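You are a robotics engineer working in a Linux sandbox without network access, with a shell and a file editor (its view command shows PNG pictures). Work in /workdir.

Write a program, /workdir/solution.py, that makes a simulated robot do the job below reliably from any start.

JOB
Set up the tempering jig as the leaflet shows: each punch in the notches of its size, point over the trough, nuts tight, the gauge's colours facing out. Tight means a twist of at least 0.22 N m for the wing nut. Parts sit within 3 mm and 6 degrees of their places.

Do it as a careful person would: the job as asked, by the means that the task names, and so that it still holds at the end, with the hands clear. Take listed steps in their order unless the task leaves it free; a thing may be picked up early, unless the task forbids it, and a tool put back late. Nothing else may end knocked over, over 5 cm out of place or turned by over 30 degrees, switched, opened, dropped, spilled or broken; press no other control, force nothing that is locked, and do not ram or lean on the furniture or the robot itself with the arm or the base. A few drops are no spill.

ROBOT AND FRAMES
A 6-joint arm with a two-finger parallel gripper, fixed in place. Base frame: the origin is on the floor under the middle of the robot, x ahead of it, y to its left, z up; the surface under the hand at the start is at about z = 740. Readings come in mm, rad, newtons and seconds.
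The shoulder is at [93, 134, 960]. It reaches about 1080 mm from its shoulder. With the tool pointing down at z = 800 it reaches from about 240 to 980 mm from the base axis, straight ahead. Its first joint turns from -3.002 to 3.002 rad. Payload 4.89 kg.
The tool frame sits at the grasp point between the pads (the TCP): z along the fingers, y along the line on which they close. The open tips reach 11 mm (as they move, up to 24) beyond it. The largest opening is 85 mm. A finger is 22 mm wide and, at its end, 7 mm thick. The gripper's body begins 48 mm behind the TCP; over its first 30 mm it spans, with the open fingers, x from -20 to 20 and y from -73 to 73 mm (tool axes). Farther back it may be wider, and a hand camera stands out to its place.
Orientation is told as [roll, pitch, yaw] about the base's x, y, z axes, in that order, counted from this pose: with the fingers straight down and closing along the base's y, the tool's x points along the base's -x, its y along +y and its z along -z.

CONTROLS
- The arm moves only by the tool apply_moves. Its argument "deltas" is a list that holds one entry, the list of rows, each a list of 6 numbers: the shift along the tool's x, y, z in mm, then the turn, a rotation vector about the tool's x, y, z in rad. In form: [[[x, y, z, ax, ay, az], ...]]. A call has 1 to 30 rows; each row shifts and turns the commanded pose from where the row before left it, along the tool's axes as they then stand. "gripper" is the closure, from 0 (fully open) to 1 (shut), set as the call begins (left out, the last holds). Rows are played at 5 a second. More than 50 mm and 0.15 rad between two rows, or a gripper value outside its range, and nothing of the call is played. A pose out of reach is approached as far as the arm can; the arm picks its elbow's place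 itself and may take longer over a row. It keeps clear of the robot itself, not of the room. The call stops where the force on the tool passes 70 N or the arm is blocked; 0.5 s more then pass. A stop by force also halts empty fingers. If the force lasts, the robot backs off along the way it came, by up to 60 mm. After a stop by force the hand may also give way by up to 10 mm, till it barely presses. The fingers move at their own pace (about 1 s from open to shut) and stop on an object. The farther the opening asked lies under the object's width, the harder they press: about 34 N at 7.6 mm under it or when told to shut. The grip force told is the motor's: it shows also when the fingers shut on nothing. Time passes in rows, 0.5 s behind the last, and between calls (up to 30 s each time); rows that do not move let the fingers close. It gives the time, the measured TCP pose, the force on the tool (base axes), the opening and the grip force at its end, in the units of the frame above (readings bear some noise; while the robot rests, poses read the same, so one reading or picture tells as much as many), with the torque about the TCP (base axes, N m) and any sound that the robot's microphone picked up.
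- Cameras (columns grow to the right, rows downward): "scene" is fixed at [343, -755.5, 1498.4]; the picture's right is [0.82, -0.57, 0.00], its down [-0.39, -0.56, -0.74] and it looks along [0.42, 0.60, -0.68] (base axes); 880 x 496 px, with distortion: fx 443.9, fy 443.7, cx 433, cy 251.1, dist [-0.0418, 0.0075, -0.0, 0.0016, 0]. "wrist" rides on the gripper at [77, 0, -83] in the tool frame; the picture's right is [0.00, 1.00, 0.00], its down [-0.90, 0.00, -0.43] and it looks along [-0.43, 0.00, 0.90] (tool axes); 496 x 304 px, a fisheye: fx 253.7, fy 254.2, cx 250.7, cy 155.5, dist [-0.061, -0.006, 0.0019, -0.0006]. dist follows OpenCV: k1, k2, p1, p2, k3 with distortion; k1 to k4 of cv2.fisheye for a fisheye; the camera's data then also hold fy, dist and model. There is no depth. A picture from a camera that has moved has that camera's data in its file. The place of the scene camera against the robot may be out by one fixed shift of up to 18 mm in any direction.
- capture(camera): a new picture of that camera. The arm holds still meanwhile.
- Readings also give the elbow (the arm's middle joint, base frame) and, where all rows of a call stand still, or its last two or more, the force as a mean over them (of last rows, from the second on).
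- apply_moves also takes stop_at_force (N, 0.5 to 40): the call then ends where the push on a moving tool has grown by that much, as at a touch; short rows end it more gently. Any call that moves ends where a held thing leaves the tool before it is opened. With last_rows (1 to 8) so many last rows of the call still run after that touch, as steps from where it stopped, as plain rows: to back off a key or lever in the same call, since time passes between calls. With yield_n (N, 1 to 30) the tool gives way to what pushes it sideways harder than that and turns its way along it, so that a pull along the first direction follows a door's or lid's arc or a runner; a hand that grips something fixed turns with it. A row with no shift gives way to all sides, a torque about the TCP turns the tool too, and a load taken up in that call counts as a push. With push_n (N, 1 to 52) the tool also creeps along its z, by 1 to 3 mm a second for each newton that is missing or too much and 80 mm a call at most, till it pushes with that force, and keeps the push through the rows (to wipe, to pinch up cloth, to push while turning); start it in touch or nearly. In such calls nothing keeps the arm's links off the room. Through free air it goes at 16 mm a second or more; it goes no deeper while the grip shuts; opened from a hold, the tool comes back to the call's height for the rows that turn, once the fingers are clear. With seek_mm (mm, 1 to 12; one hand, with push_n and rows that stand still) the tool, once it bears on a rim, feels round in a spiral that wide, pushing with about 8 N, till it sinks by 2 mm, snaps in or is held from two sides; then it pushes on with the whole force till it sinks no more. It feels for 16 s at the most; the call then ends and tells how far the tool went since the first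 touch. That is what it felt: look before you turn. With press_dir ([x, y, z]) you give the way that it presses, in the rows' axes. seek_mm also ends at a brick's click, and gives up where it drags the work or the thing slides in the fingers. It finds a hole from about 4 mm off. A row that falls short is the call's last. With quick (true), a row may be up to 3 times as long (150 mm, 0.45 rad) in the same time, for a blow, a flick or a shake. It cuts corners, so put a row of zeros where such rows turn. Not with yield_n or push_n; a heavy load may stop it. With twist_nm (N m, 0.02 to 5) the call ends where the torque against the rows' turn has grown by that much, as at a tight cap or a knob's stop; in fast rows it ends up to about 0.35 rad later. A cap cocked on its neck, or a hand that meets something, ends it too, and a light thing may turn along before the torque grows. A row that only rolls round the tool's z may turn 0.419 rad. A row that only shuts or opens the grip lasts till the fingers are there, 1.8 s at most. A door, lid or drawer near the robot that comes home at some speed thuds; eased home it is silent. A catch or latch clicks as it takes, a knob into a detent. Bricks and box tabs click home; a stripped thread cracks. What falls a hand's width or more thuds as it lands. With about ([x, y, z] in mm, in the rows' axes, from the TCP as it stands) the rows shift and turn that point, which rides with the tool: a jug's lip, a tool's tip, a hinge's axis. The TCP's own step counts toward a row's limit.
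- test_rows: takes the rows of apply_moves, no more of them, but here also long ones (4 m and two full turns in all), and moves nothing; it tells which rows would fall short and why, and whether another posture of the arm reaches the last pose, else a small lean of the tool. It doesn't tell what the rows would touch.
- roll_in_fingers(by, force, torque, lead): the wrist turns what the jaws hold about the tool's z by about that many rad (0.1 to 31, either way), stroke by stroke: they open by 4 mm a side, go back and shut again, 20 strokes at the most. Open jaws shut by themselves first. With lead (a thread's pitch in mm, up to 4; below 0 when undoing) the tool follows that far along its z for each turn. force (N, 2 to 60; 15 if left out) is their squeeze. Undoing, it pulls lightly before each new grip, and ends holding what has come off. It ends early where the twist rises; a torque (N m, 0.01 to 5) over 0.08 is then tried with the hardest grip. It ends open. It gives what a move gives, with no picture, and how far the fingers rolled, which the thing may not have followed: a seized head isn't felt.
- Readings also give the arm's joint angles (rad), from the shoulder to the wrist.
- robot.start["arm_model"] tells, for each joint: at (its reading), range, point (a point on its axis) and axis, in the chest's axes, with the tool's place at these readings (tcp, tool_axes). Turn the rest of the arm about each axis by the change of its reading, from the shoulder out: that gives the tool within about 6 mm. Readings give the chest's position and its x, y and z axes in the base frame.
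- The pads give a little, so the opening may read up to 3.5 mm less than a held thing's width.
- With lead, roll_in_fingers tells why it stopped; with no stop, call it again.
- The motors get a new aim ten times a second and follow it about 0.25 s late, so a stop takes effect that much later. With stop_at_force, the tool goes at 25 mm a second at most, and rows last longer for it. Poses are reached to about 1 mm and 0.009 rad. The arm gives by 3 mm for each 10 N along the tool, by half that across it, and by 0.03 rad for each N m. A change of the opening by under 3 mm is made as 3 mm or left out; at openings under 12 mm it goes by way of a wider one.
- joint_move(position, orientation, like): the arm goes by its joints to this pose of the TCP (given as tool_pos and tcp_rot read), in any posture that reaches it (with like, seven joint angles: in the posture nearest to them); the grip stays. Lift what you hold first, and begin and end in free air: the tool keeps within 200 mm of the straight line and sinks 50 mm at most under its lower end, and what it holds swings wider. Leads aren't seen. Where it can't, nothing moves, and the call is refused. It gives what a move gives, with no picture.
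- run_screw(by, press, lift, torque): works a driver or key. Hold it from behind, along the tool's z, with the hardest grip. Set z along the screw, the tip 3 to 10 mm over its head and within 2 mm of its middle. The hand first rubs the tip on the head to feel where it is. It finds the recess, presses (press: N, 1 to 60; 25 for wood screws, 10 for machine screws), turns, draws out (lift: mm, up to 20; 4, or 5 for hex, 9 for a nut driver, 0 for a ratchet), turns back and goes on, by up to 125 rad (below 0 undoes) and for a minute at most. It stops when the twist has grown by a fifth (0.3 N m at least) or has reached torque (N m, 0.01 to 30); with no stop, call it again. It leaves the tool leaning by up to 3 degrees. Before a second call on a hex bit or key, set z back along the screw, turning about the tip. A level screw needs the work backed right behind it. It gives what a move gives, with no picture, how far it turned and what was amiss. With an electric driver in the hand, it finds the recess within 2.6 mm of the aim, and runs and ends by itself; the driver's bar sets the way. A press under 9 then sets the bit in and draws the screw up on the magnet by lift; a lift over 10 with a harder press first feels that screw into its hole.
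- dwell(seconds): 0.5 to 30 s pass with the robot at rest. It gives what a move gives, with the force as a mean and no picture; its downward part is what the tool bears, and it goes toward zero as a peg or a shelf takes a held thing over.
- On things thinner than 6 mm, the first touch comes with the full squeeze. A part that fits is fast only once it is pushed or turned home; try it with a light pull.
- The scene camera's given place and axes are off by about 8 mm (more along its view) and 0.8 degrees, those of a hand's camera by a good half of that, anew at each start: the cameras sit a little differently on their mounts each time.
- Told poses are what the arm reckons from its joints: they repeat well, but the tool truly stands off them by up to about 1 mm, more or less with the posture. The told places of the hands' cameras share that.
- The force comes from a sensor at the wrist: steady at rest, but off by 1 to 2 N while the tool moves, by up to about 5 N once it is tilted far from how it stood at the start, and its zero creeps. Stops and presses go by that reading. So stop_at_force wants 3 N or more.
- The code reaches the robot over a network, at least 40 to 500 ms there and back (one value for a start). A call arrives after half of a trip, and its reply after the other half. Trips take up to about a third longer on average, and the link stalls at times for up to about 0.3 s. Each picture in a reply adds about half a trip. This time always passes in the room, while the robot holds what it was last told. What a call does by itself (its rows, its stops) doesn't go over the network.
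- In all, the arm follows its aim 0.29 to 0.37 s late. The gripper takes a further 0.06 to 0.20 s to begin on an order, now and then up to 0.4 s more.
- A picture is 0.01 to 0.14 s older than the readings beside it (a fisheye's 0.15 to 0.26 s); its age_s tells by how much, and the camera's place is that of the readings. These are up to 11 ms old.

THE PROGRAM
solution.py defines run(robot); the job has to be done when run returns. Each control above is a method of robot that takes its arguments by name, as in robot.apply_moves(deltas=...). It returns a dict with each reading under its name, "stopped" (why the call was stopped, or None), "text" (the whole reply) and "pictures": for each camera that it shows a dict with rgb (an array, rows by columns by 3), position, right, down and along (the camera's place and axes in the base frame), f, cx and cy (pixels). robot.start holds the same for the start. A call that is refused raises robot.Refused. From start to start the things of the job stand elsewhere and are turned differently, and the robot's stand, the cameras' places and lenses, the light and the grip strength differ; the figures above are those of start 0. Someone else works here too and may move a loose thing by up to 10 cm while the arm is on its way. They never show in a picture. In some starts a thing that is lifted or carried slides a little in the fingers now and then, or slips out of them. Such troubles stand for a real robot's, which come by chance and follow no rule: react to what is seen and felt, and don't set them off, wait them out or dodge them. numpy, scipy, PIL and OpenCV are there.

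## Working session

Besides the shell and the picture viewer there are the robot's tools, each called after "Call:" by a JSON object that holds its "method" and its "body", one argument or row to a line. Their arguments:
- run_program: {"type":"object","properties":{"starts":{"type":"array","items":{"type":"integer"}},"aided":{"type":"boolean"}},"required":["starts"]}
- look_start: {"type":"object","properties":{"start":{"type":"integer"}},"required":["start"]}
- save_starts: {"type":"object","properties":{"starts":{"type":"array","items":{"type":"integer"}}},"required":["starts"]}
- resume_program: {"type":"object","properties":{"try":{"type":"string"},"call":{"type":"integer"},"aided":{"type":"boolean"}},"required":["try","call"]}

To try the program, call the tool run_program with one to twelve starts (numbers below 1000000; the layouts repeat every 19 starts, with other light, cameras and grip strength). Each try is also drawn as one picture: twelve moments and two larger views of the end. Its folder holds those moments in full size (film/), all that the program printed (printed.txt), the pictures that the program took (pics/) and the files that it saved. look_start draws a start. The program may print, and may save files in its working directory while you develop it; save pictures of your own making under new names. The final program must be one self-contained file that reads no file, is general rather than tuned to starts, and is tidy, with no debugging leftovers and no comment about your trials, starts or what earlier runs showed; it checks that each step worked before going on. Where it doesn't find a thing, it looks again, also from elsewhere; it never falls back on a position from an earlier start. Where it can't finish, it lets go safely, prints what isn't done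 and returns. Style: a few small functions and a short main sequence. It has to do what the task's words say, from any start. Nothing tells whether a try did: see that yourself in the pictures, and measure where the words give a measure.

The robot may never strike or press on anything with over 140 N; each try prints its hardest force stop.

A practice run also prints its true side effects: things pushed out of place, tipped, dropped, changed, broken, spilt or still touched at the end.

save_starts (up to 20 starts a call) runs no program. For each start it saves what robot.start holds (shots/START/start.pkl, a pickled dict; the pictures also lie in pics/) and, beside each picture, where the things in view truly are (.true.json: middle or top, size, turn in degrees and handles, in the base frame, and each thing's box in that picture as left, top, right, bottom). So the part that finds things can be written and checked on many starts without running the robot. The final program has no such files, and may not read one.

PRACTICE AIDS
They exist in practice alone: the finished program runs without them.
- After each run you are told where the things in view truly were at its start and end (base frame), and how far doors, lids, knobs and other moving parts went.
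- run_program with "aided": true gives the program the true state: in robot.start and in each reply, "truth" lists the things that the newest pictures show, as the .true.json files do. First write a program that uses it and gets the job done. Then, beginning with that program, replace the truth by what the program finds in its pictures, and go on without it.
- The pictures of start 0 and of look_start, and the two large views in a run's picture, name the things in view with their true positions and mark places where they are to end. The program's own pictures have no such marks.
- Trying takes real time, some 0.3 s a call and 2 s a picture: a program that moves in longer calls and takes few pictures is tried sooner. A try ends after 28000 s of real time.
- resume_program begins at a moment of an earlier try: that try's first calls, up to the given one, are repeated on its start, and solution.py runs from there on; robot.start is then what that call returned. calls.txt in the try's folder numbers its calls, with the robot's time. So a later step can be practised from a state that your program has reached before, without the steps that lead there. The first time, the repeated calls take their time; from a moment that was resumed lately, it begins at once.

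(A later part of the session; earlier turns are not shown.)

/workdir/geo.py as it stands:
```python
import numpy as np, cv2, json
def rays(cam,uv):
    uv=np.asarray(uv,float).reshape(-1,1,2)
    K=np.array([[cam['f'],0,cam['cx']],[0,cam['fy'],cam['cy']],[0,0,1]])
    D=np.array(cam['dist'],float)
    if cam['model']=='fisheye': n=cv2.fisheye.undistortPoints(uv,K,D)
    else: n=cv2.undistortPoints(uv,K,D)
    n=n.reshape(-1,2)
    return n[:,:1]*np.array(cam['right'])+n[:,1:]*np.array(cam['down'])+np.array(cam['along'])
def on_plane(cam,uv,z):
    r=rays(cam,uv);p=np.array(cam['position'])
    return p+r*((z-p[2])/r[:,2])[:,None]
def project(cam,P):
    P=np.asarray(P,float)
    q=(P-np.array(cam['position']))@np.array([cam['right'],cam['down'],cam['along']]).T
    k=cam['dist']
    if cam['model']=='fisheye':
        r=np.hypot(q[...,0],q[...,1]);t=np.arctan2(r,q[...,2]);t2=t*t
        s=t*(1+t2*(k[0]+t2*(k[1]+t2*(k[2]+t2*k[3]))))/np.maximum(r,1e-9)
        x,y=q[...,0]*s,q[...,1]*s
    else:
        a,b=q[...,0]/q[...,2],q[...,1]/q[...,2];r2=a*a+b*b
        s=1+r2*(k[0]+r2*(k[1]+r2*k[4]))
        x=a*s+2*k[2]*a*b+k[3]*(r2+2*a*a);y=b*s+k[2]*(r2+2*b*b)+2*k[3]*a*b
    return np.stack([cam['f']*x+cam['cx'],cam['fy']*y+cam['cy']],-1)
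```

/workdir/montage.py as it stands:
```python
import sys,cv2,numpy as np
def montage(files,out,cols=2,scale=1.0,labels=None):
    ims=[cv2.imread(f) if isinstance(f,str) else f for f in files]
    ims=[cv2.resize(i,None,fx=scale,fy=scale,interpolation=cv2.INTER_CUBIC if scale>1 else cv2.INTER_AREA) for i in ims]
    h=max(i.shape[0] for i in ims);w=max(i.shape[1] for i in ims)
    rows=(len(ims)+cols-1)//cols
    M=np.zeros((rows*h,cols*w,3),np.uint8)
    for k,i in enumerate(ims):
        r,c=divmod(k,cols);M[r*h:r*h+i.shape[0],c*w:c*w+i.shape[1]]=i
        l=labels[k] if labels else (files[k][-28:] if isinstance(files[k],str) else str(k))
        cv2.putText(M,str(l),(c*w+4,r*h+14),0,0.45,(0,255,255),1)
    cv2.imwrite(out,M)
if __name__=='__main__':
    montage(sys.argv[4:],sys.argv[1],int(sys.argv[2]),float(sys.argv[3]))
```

View /workdir/tmp/a.png

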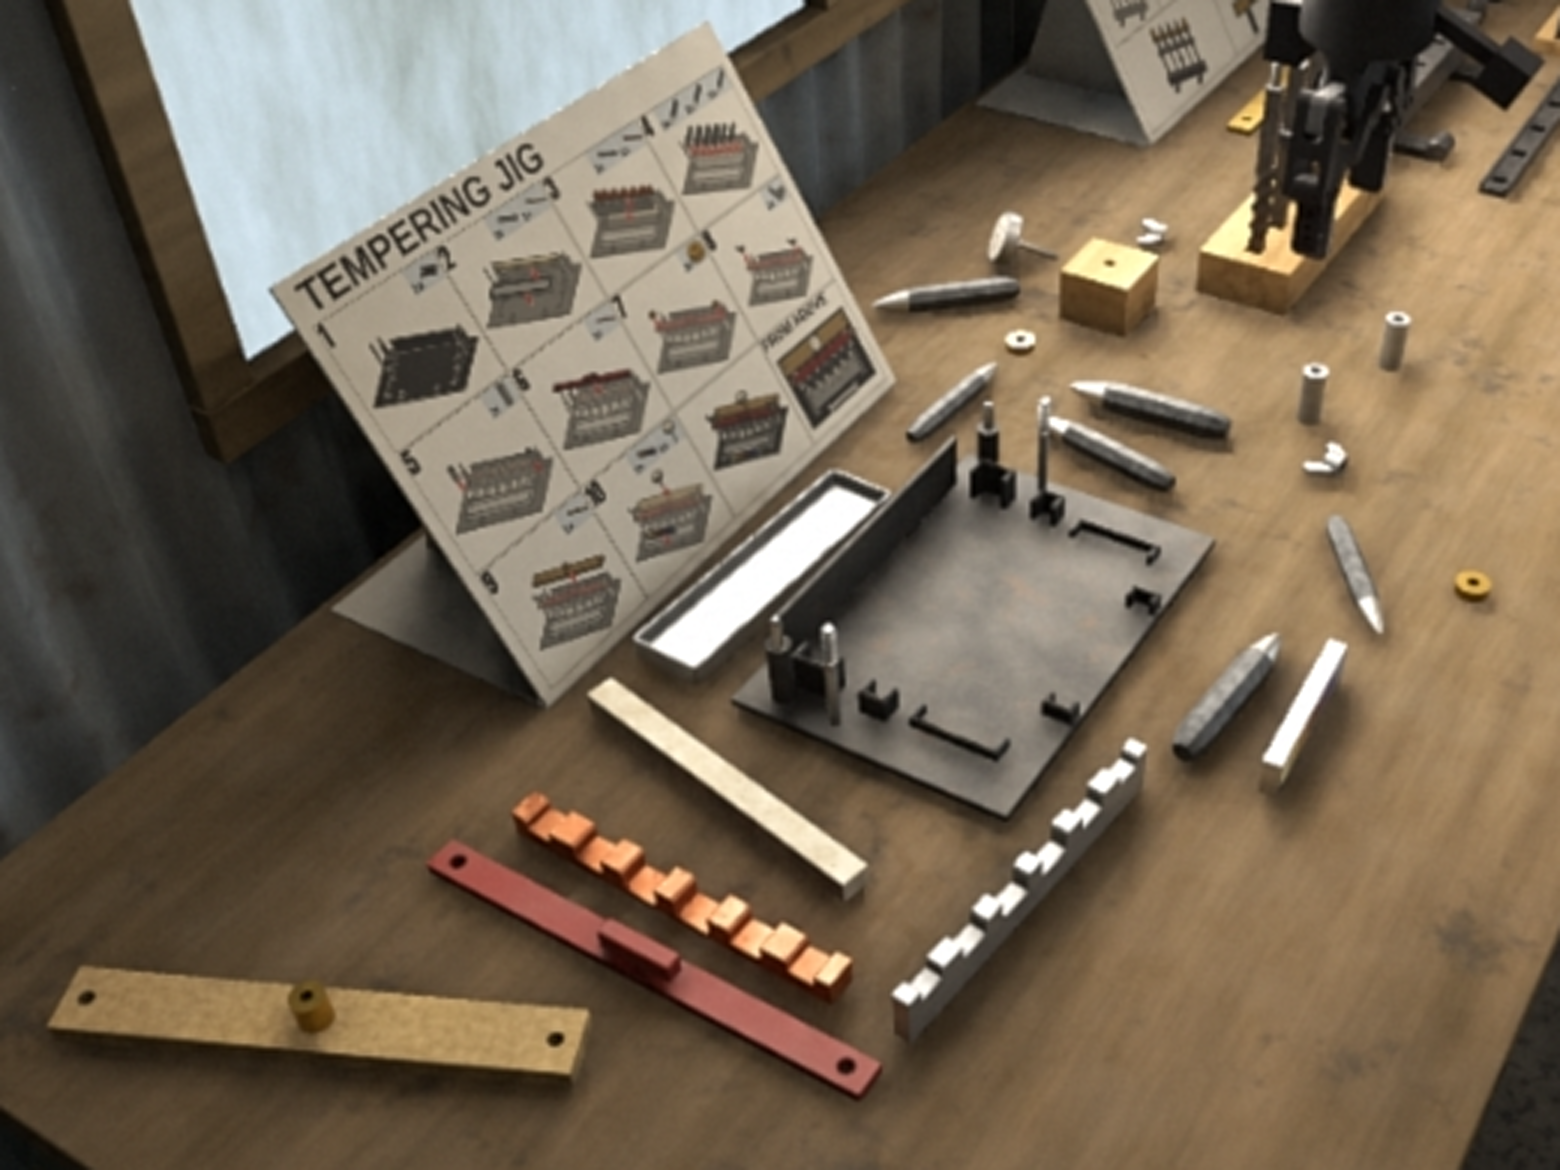

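```bash
cd /workdir; cat > solution.py <<'E'
import numpy as np, time
from scipy.spatial.transform import Rotation as Rot
R0=np.diag([-1.,1,-1])
def rot(rpy): return Rot.from_euler('xyz',rpy).as_matrix()@R0
class A:
    def __init__(s,robot):
        s.r=robot; s.take(robot.start)
    def take(s,o):
        s.o=o; s.p=np.array(o['tool_pos'],float); s.R=rot(o['tcp_rot']); return o
    def go(s,p,R,**k):
        p=np.array(p,float)
        w=Rot.from_matrix(s.R.T@R).as_rotvec()
        n=int(max(1,np.ceil(np.linalg.norm(p-s.p)/45),np.ceil(np.linalg.norm(w)/0.14)))
        rows=[];Rc=s.R
        for i in range(n):
            rows.append([*(Rc.T@(p-s.p)/n),*(w/n)]); Rc=Rc@Rot.from_rotvec(w/n).as_matrix()
        rows=[[float(x) for x in r] for r in rows]+[[0.]*6]*2
        o=s.take(s.r.apply_moves(deltas=[rows],**k))
        print('go',p.round(1),'->',s.p,o['tcp_rot'],o['stopped'],list(o['pictures']),o['time_s'])
        return o
def run(robot):
    a=A(robot)
    R=rot([0,-0.58,0])
    n=np.array([-0.855,0,0.519]);up=np.array([0.519,0,0.855])
    first=True
    for h in (235,150,65):
        for y in (140,37,-67,-170):
            c=np.array([920,y,740])+up*(h-15)+n*150
            o=a.go(c-R@np.array([77,0,-83]),R)
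            if first: print(o['text']); print(o.keys()); first=False
            if 'wrist' not in o['pictures']:
                o=robot.capture(camera='wrist')
    print(o['text']); print(o.keys())
    print([m for m in dir(robot) if not m.startswith('_')])
E
```

```text
(no output)
```

Call:
{"method": "run_program", "body": {
  "starts": [0],
  "aided": true
}}

```text
start 0: the program ran to its end; ended at 36 s after 24 calls; force stops 0; side effects: none; picture: runs/003_start0/film.png
truly, at the start (base frame, mm): tempering jig base middle [695.0, -55.0, 784.0], turned -90.0 degrees; firebrick strip middle [718.0, 150.0, 748.0], turned 1.0 degrees; copper comb middle [719.0, 191.0, 749.0], turned -1.0 degrees; steel comb middle [710.0, 250.0, 757.0], turned 0.0 degrees; quench trough middle [840.0, -45.0, 748.0], turned -90.0 degrees; small hardened punch middle [816.0, -335.0, 748.0], turned -82.0 degrees; medium hardened punch middle [378.0, -166.0, 749.0], turned 22.0 degrees; large hardened punch middle [739.0, -291.0, 751.0], turned -98.0 degrees; large hardened punch middle [639.0, -309.0, 751.0], turned -86.0 degrees; medium hardened punch middle [955.0, -322.0, 749.0], turned 3.0 degrees; small hardened punch middle [688.0, -284.0, 748.0], turned -90.0 degrees; clamp bar middle [602.0, 325.0, 751.0], turned 179.0 degrees; spacer sleeve middle [985.0, -434.0, 762.0], turned 98.0 degrees; brass collar middle [541.0, -333.0, 744.0], turned 109.0 degrees; spacer sleeve middle [627.0, -430.0, 762.0], turned 41.0 degrees; brass collar middle [514.0, -197.0, 744.0], turned 161.0 degrees
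truly, at the end (base frame, mm): tempering jig base middle [695.0, -55.0, 784.0], turned -90.0 degrees; firebrick strip middle [718.0, 150.0, 748.0], turned 1.0 degrees; copper comb middle [719.0, 191.0, 749.0], turned -1.0 degrees; steel comb middle [710.0, 250.0, 757.0], turned 0.0 degrees; quench trough middle [840.0, -45.0, 748.0], turned -90.0 degrees; small hardened punch middle [816.0, -335.0, 748.0], turned -82.0 degrees; medium hardened punch middle [378.0, -166.0, 749.0], turned 22.0 degrees; large hardened punch middle [739.0, -291.0, 751.0], turned -98.0 degrees; large hardened punch middle [639.0, -309.0, 751.0], turned -86.0 degrees; medium hardened punch middle [955.0, -322.0, 749.0], turned 3.0 degrees; small hardened punch middle [688.0, -284.0, 748.0], turned -90.0 degrees; clamp bar middle [602.0, 325.0, 751.0], turned 179.0 degrees; spacer sleeve middle [985.0, -434.0, 762.0], turned 98.0 degrees; brass collar middle [541.0, -333.0, 744.0], turned 109.0 degrees; spacer sleeve middle [627.0, -430.0, 762.0], turned 41.0 degrees; brass collar middle [514.0, -197.0, 744.0], turned 161.0 degrees
go [1015.8  140.   978.7] -> [1015.5  140.4  978.3] [-0.003, -0.578, 0.002] None [] 3.4
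time_s: 3.4
tool_pos: [1015.5, 140.4, 978.3]
tcp_rot: [-0.003, -0.578, 0.002]
wrist_force: [-0.6, 0.6, 0.0]
mean force: [0.39, 0.81, 0.16]
torque: [-0.05, -0.03, -0.04]
gripper_width: 85.2
grasp_force: 0.0
joint angles: [0.009, 0.986, 0.0, 0.757, 2.323, 1.578, 0.005]
elbow: [414.9, 10.0, 1194.0]
joints allow a turn about the tool's z of: [2.967, -2.967]
chest position: [0.0, -0.1, 960.2]
chest axes: [[1.0, 0.0, 0.0], [0.0, 1.0, 0.0], [0.0, 0.0, 1.0]]
dict_keys(['stopped', 'text', 'time_s', 'tool_pos', 'tcp_rot', 'wrist_force', 'mean force', 'torque', 'gripper_width', 'grasp_force', 'joint angles', 'elbow', "joints allow a turn about the tool's z of", 'chest position', 'chest axes', 'truth', 'pictures'])
go [1015.8   37.   978.7] -> [1016.2   36.7  979. ] [0.002, -0.583, -0.002] None [] 5.9
go [1015.8  -67.   978.7] -> [1015.8  -67.4  978.6] [0.002, -0.583, -0.002] None [] 8.4
go [1015.8 -170.   978.7] -> [1016.2 -170.1  978.6] [-0.007, -0.576, 0.003] None [] 10.9
go [971.7 140.  906. ] -> [970.5 140.5 907.6] [0.007, -0.578, -0.005] None [] 14.4
go [971.7  37.  906. ] -> [972.6  36.9 906.1] [0.0, -0.586, 0.009] None [] 17.0
go [971.7 -67.  906. ] -> [971.4 -67.  906.2] [0.005, -0.578, -0.003] None [] 19.6
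go [ 971.7 -170.   906. ] -> [ 970.9 -169.6  906.7] [-0.005, -0.572, 0.002] None [] 22.2
go [927.6 140.  833.4] -> [929.  139.8 833.1] [0.0, -0.588, -0.002] None [] 25.7
go [927.6  37.  833.4] -> [927.7  36.6 832.9] [0.002, -0.581, -0.005] None [] 29.1
go [927.6 -67.  833.4] -> [928.5 -66.4 833.9] [0.0, -0.581, 0.004] None [] 32.5
go [ 927.6 -170.   833.4] -> [ 927.1 -170.4  833.3] [0.0, -0.581, 0.004] None [] 35.0
taken
dict_keys(['stopped', 'text', 'taken', 'truth', 'pictures'])
['Refused', 'start']
```

```bash
cd /workdir; ls runs/003_start0 runs/003_start0/pics runs/003_start0/film; cat runs/003_start0/calls.txt | head; python3 montage.py tmp/a.png 2 1.9 $(ls runs/003_start0/pics/*wrist.png | tail -12 | head -4);python3 montage.py tmp/b.png 2 1.9 $(ls runs/003_start0/pics/*wrist.png | tail -8 | head -4); python3 montage.py tmp/c.png 2 1.9 $(ls runs/003_start0/pics/*wrist.png | tail -4)
```

```text
runs/003_start0:
calls.txt
film
film.png
pics
printed.txt
solution.py

runs/003_start0/film:
00_0s.png
01_6s.png
02_6s.png
03_11s.png
04_17s.png
05_17s.png
06_22s.png
07_22s.png
08_29s.png
09_35s.png
10_35s.png
11_36s.png

runs/003_start0/pics:
000_scene.json
000_scene.png
000_wrist.json
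000_wrist.png
002_wrist.json
002_wrist.png
005_wrist.json
005_wrist.png
007_wrist.json
007_wrist.png
010_wrist.json
010_wrist.png
012_wrist.json
012_wrist.png
015_wrist.json
015_wrist.png
017_wrist.json
017_wrist.png
020_wrist.json
020_wrist.png
022_wrist.json
022_wrist.png
025_wrist.json
025_wrist.png
027_wrist.json
027_wrist.png
030_wrist.json
030_wrist.png
1 3.4 s apply_moves
2 3.8 s capture
3 5.9 s apply_moves
4 6.3 s capture
5 8.4 s apply_moves
6 8.8 s capture
7 10.9 s apply_moves
8 11.3 s capture
9 14.4 s apply_moves
10 14.9 s capture
```

View /workdir/tmp/a.png

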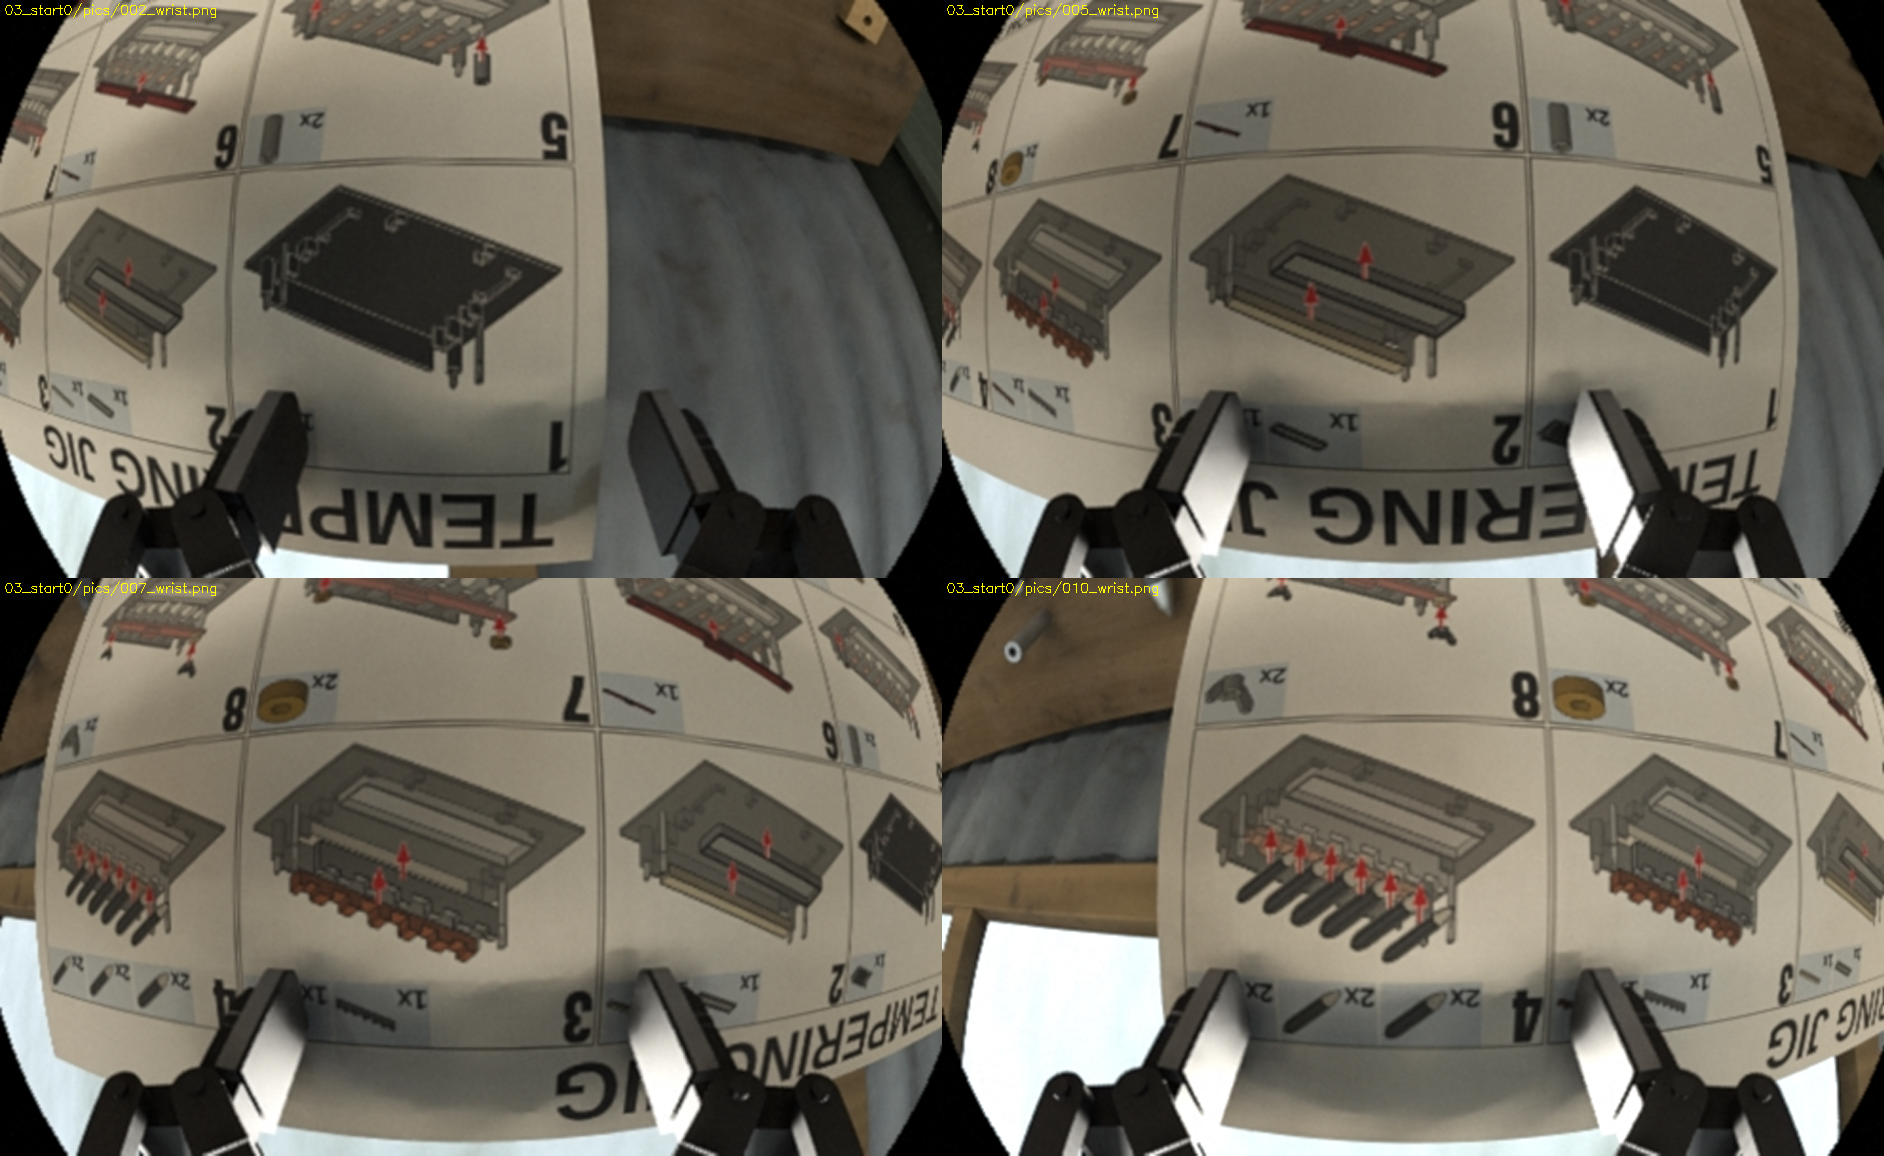

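View /workdir/tmp/b.png

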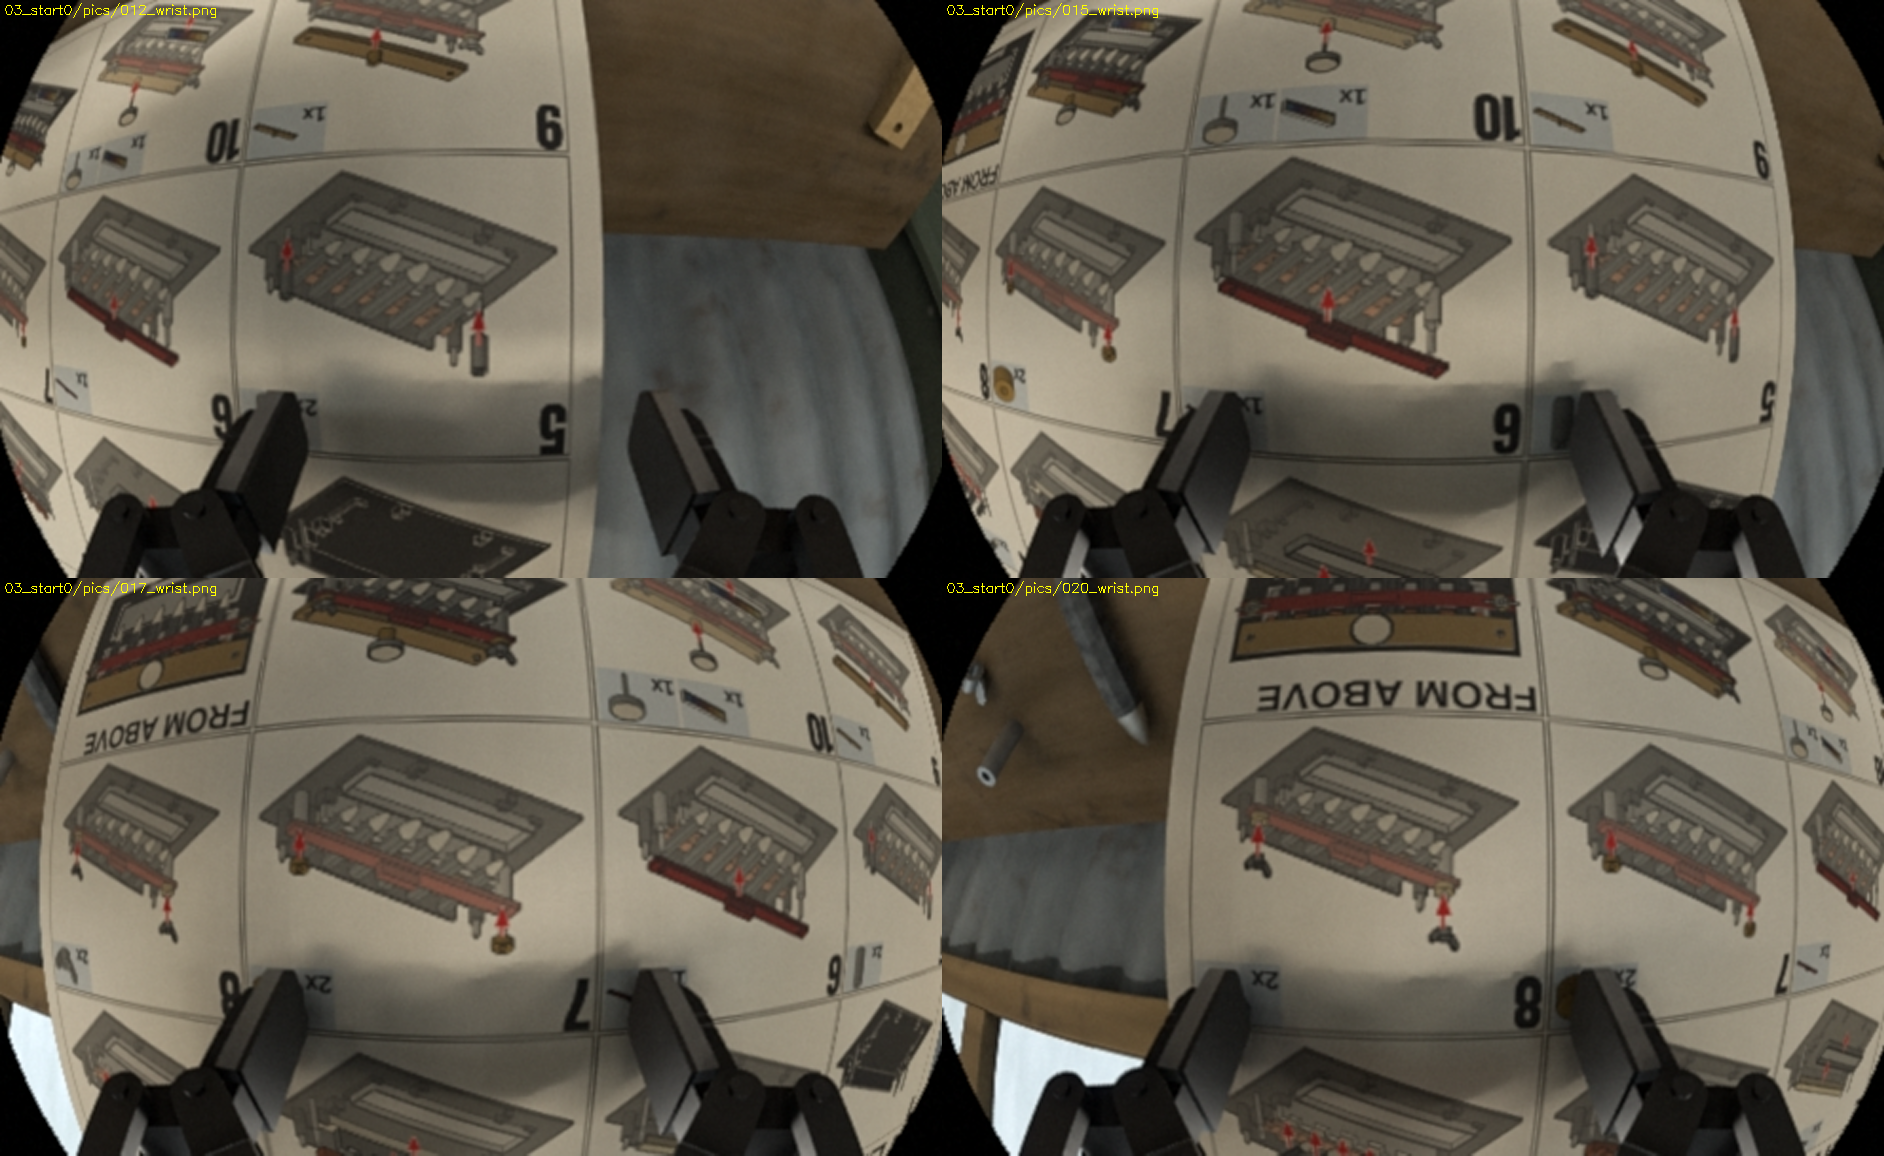

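View /workdir/tmp/c.png

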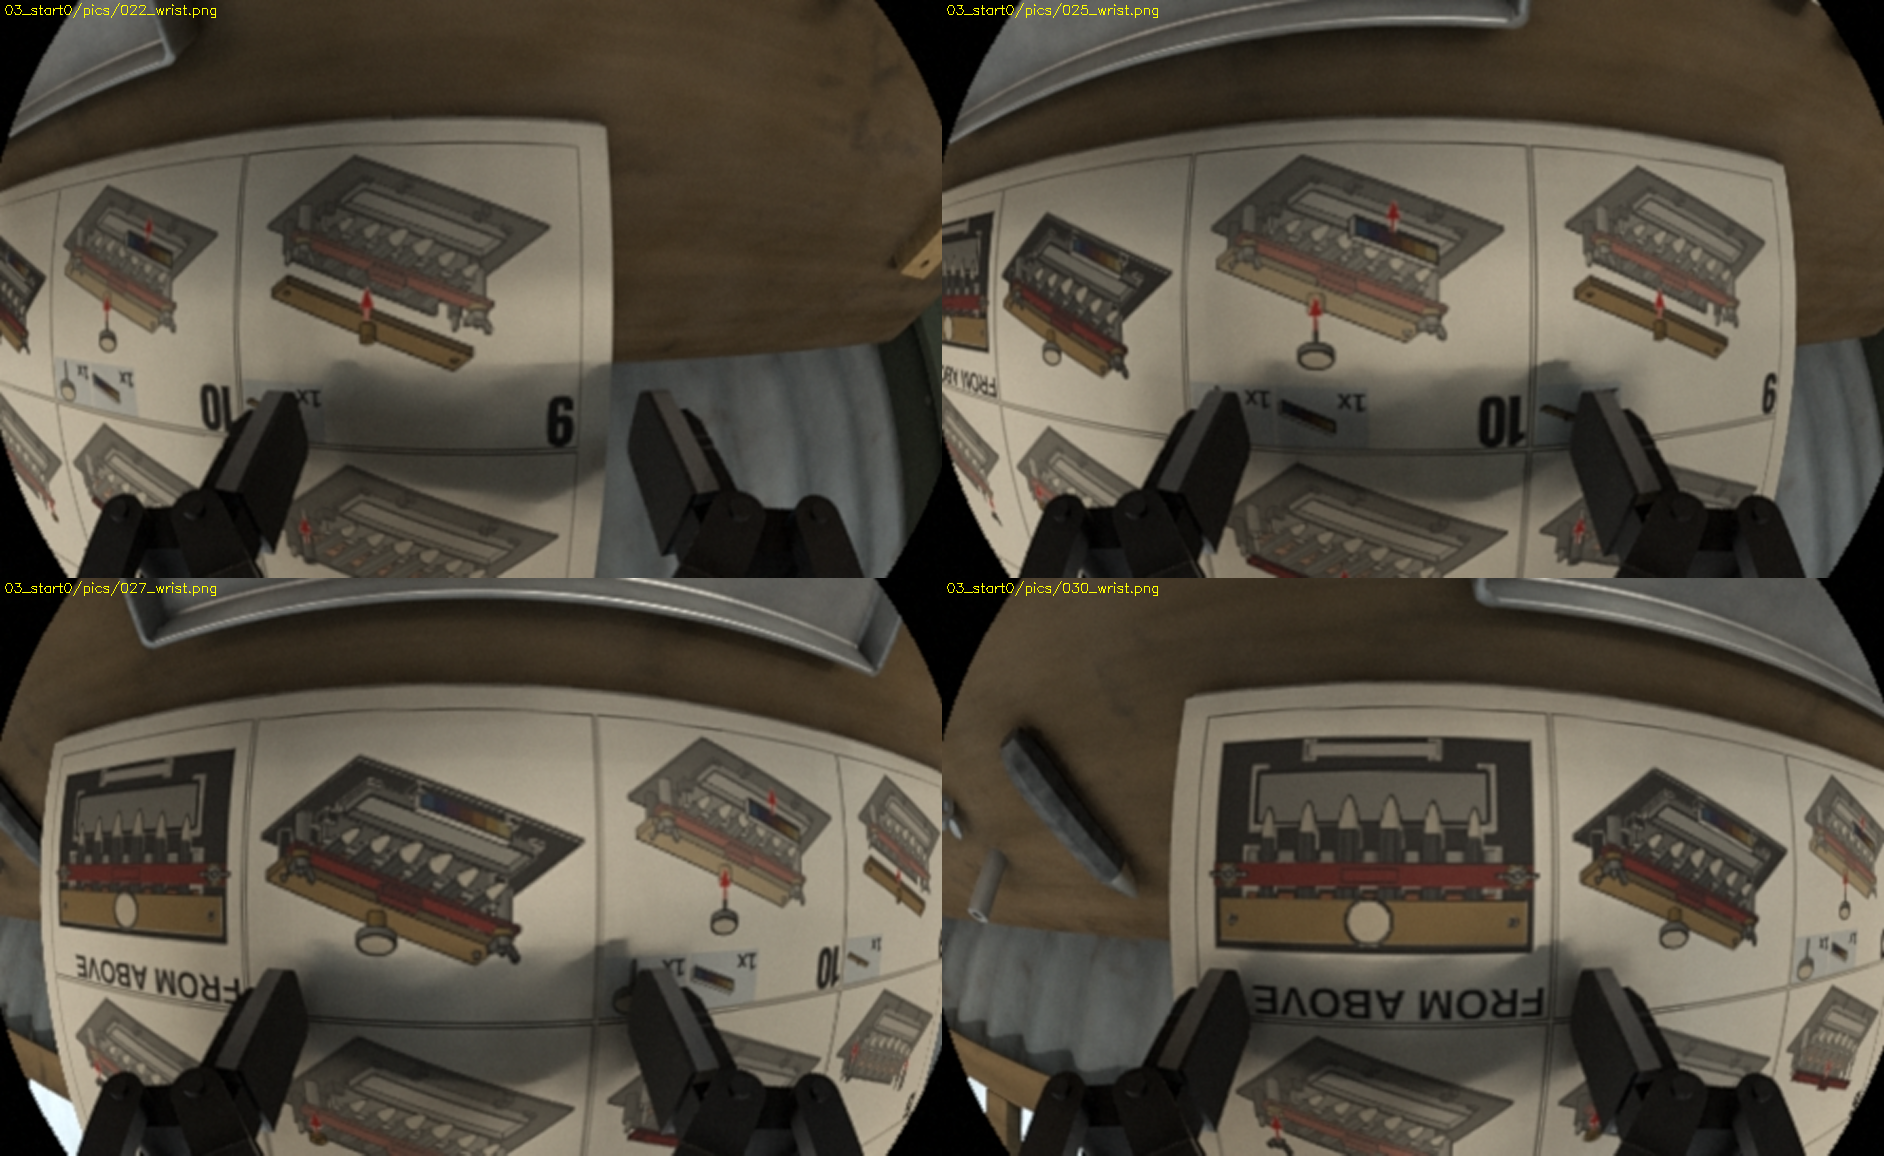

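```bash
cd /workdir; python3 - <<'E'
from geo import *
from montage import montage
import glob
fs=sorted(glob.glob('runs/003_start0/pics/*wrist.png'))[1:]
out=[]
for f in fs:
    c=json.load(open(f[:-3]+'json'));im=cv2.imread(f)
    u,v=np.meshgrid(np.linspace(0.47,-0.47,620),np.linspace(0.33,-0.40,480))
    P=np.array(c['position'])+100*(u[...,None]*np.array(c['right'])+v[...,None]*np.array(c['down'])+np.array(c['along']))
    m=project(c,P).astype(np.float32)
    o=cv2.remap(im,m[...,0],m[...,1],cv2.INTER_CUBIC).astype(float)
    out.append(np.clip(o*1.55,0,255).astype(np.uint8))
montage([out[i] for i in (0,1,2,3,4,7,9,10,11)],'tmp/a.png',3)
E
```

```text
(no output)
```

View /workdir/tmp/a.png

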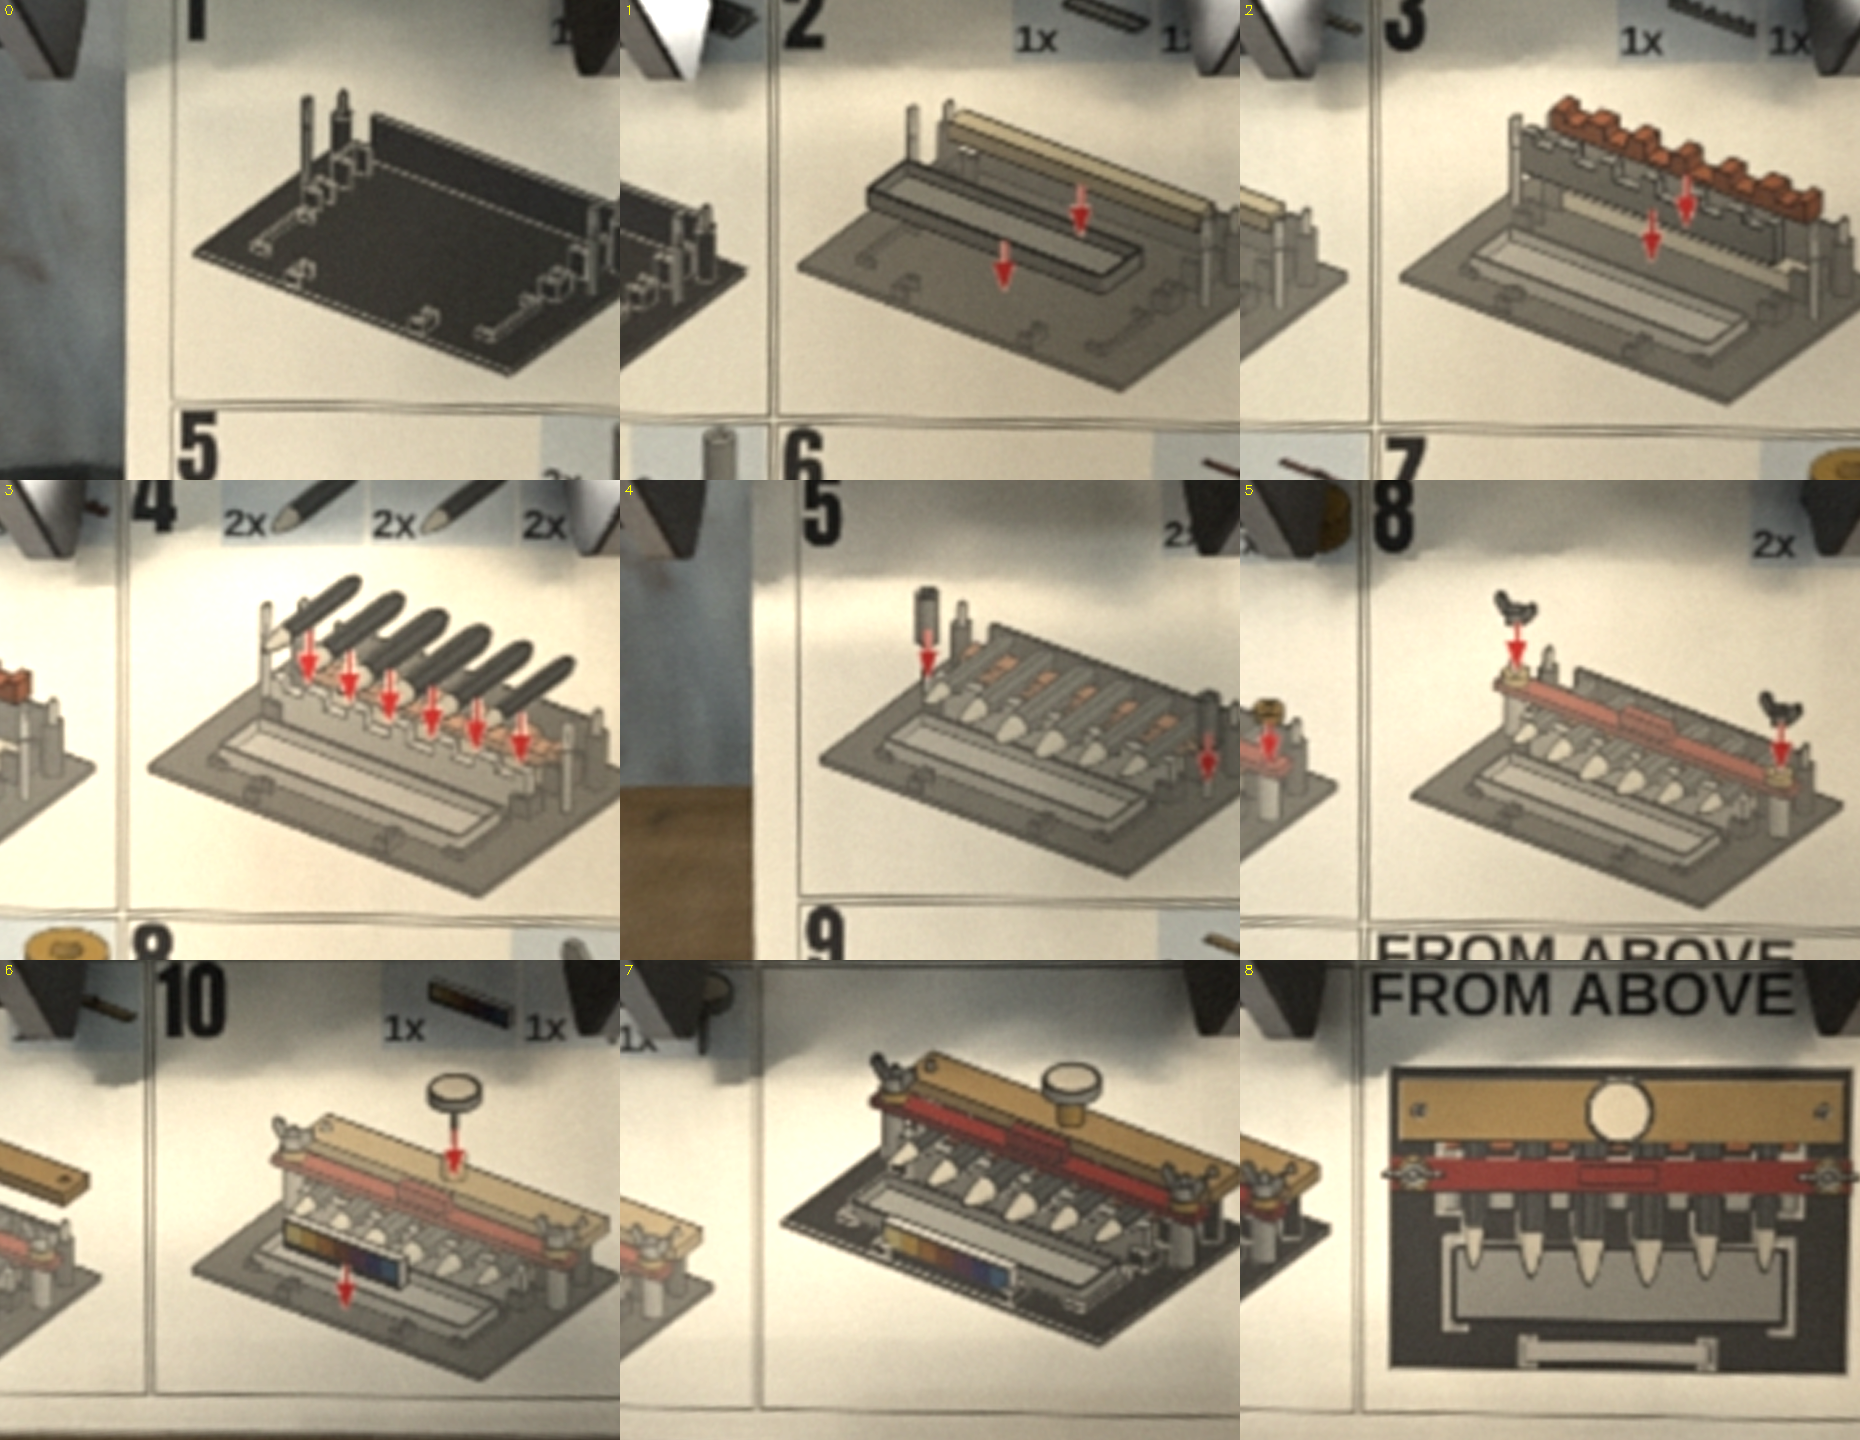

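View /workdir/runs/003_start0/film.png

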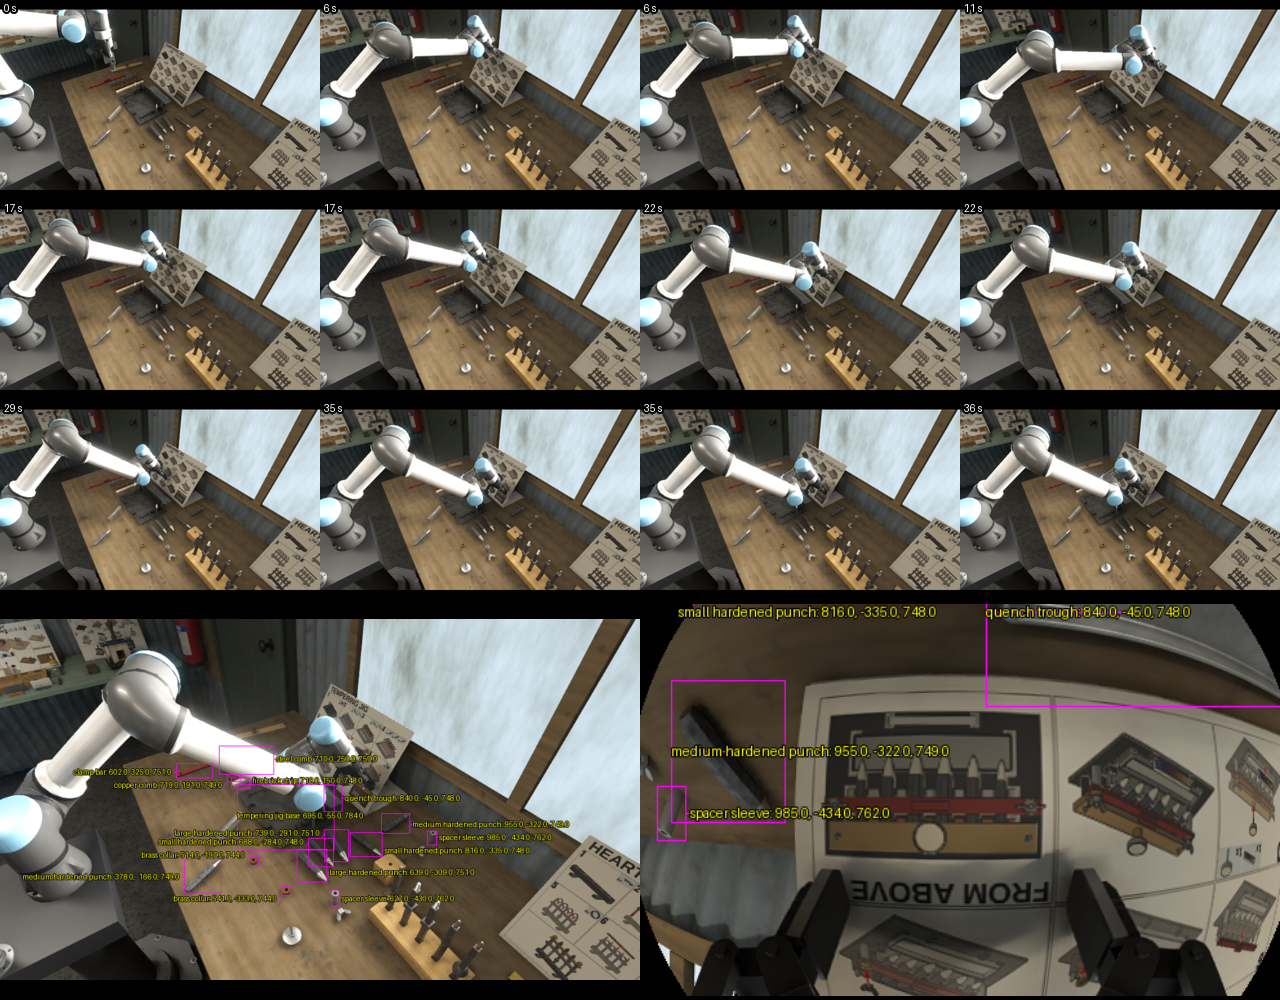

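```bash
cd /workdir; cat > devlib.py <<'E'
import numpy as np, time, pickle
from scipy.spatial.transform import Rotation as Rot
R0=np.diag([-1.,1,-1])
def rot(rpy): return Rot.from_euler('xyz',rpy).as_matrix()@R0
LOG=[]
class A:
    def __init__(s,robot):
        s.r=robot; s.take(robot.start); s.cp,s.cR=s.p.copy(),s.R.copy()
    def take(s,o):
        s.o=o; s.p=np.array(o['tool_pos'],float); s.R=rot(o['tcp_rot']); return o
    def go(s,p,R=None,still=2,step=45,quiet=False,**k):
        p=np.array(p,float); R=s.cR if R is None else R
        w=Rot.from_matrix(s.cR.T@R).as_rotvec()
        n=int(max(1,np.ceil(np.linalg.norm(p-s.cp)/step),np.ceil(np.linalg.norm(w)/0.14)))
        rows=[];Rc=s.cR
        for i in range(n):
            rows.append([*(Rc.T@(p-s.cp)/n),*(w/n)]); Rc=Rc@Rot.from_rotvec(w/n).as_matrix()
        rows=[[float(x) for x in r] for r in rows]+[[0.]*6]*still
        while rows:
            o=s.take(s.r.apply_moves(deltas=[rows[:30]],**k)); rows=rows[30:]
            if o['stopped']: break
        s.cp,s.cR=p,R
        if not quiet: print('go',p.round(1),'err',(s.p-p).round(1),(Rot.from_matrix(s.R@R.T).as_rotvec()*1000).round(0),o['stopped'],o['time_s'])
        return o
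    def snap(s,tag='',cam='wrist'):
        o=s.r.capture(camera=cam)
        LOG.append(dict(tag=tag,pic=o['pictures'][cam],truth=o.get('truth'),read={k:v for k,v in s.o.items() if k not in('pictures','truth')},cp=s.cp,cR=s.cR))
        return o
    def view(s,target,yaw,dist=180,pitch=0,tag=''):
        R=Rot.from_euler('z',yaw).as_matrix()@rot([0,pitch,0])
        c=np.array(target,float)-R@np.array([-0.43,0,0.903])*dist
        s.go(c-R@np.array([77,0,-83]),R)
        return s.snap(tag)
def save(): pickle.dump(LOG,open('log.pkl','wb'))
E
cat devlib.py > solution.py; cat >> solution.py <<'E'
def run(robot):
    a=A(robot)
    def up(z=950): a.go([*a.cp[:2],z],quiet=True)
    for yaw in (0,1.2,-1.2,2.4,-2.4): 
        if yaw==-2.4: a.go(a.cp,rot([0,0,0]))
        a.view([695,-55,750],yaw,300,tag='jig')
    a.go(a.cp,rot([0,0,0]))
    for y in (70,-180):
        for x in (640,735):
            for yaw in (0,1.4,-1.4):
                a.view([x,y,765],yaw,190,tag='jigz')
    up()
    a.go(a.cp,rot([0,0,0]))
    for tag,t,d in [('gauge',(518,-24,750),165),('collar',(514,-197,745),150),('punch',(378,-166,750),150),('thermo',(496,-441,755),190),('nut',(632,-455,750),175),('punches',(690,-300,750),160),('trough',(840,-45,750),230),
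                    ('combs',(715,200,750),220),('bar',(602,325,750),240),('board',(800,430,750),260)]:
        up()
        a.go([t[0],t[1],950],rot([0,0,0]),quiet=True)
        for yaw in (0,1.3,-1.3):
            o=a.view(t,yaw,d,tag=tag)
        print(tag,[x['name'] for x in o['truth']['things']] if isinstance(o['truth'],dict) else [x['name'] for x in o['truth']])
    save()
E
```

```text
(no output)
```

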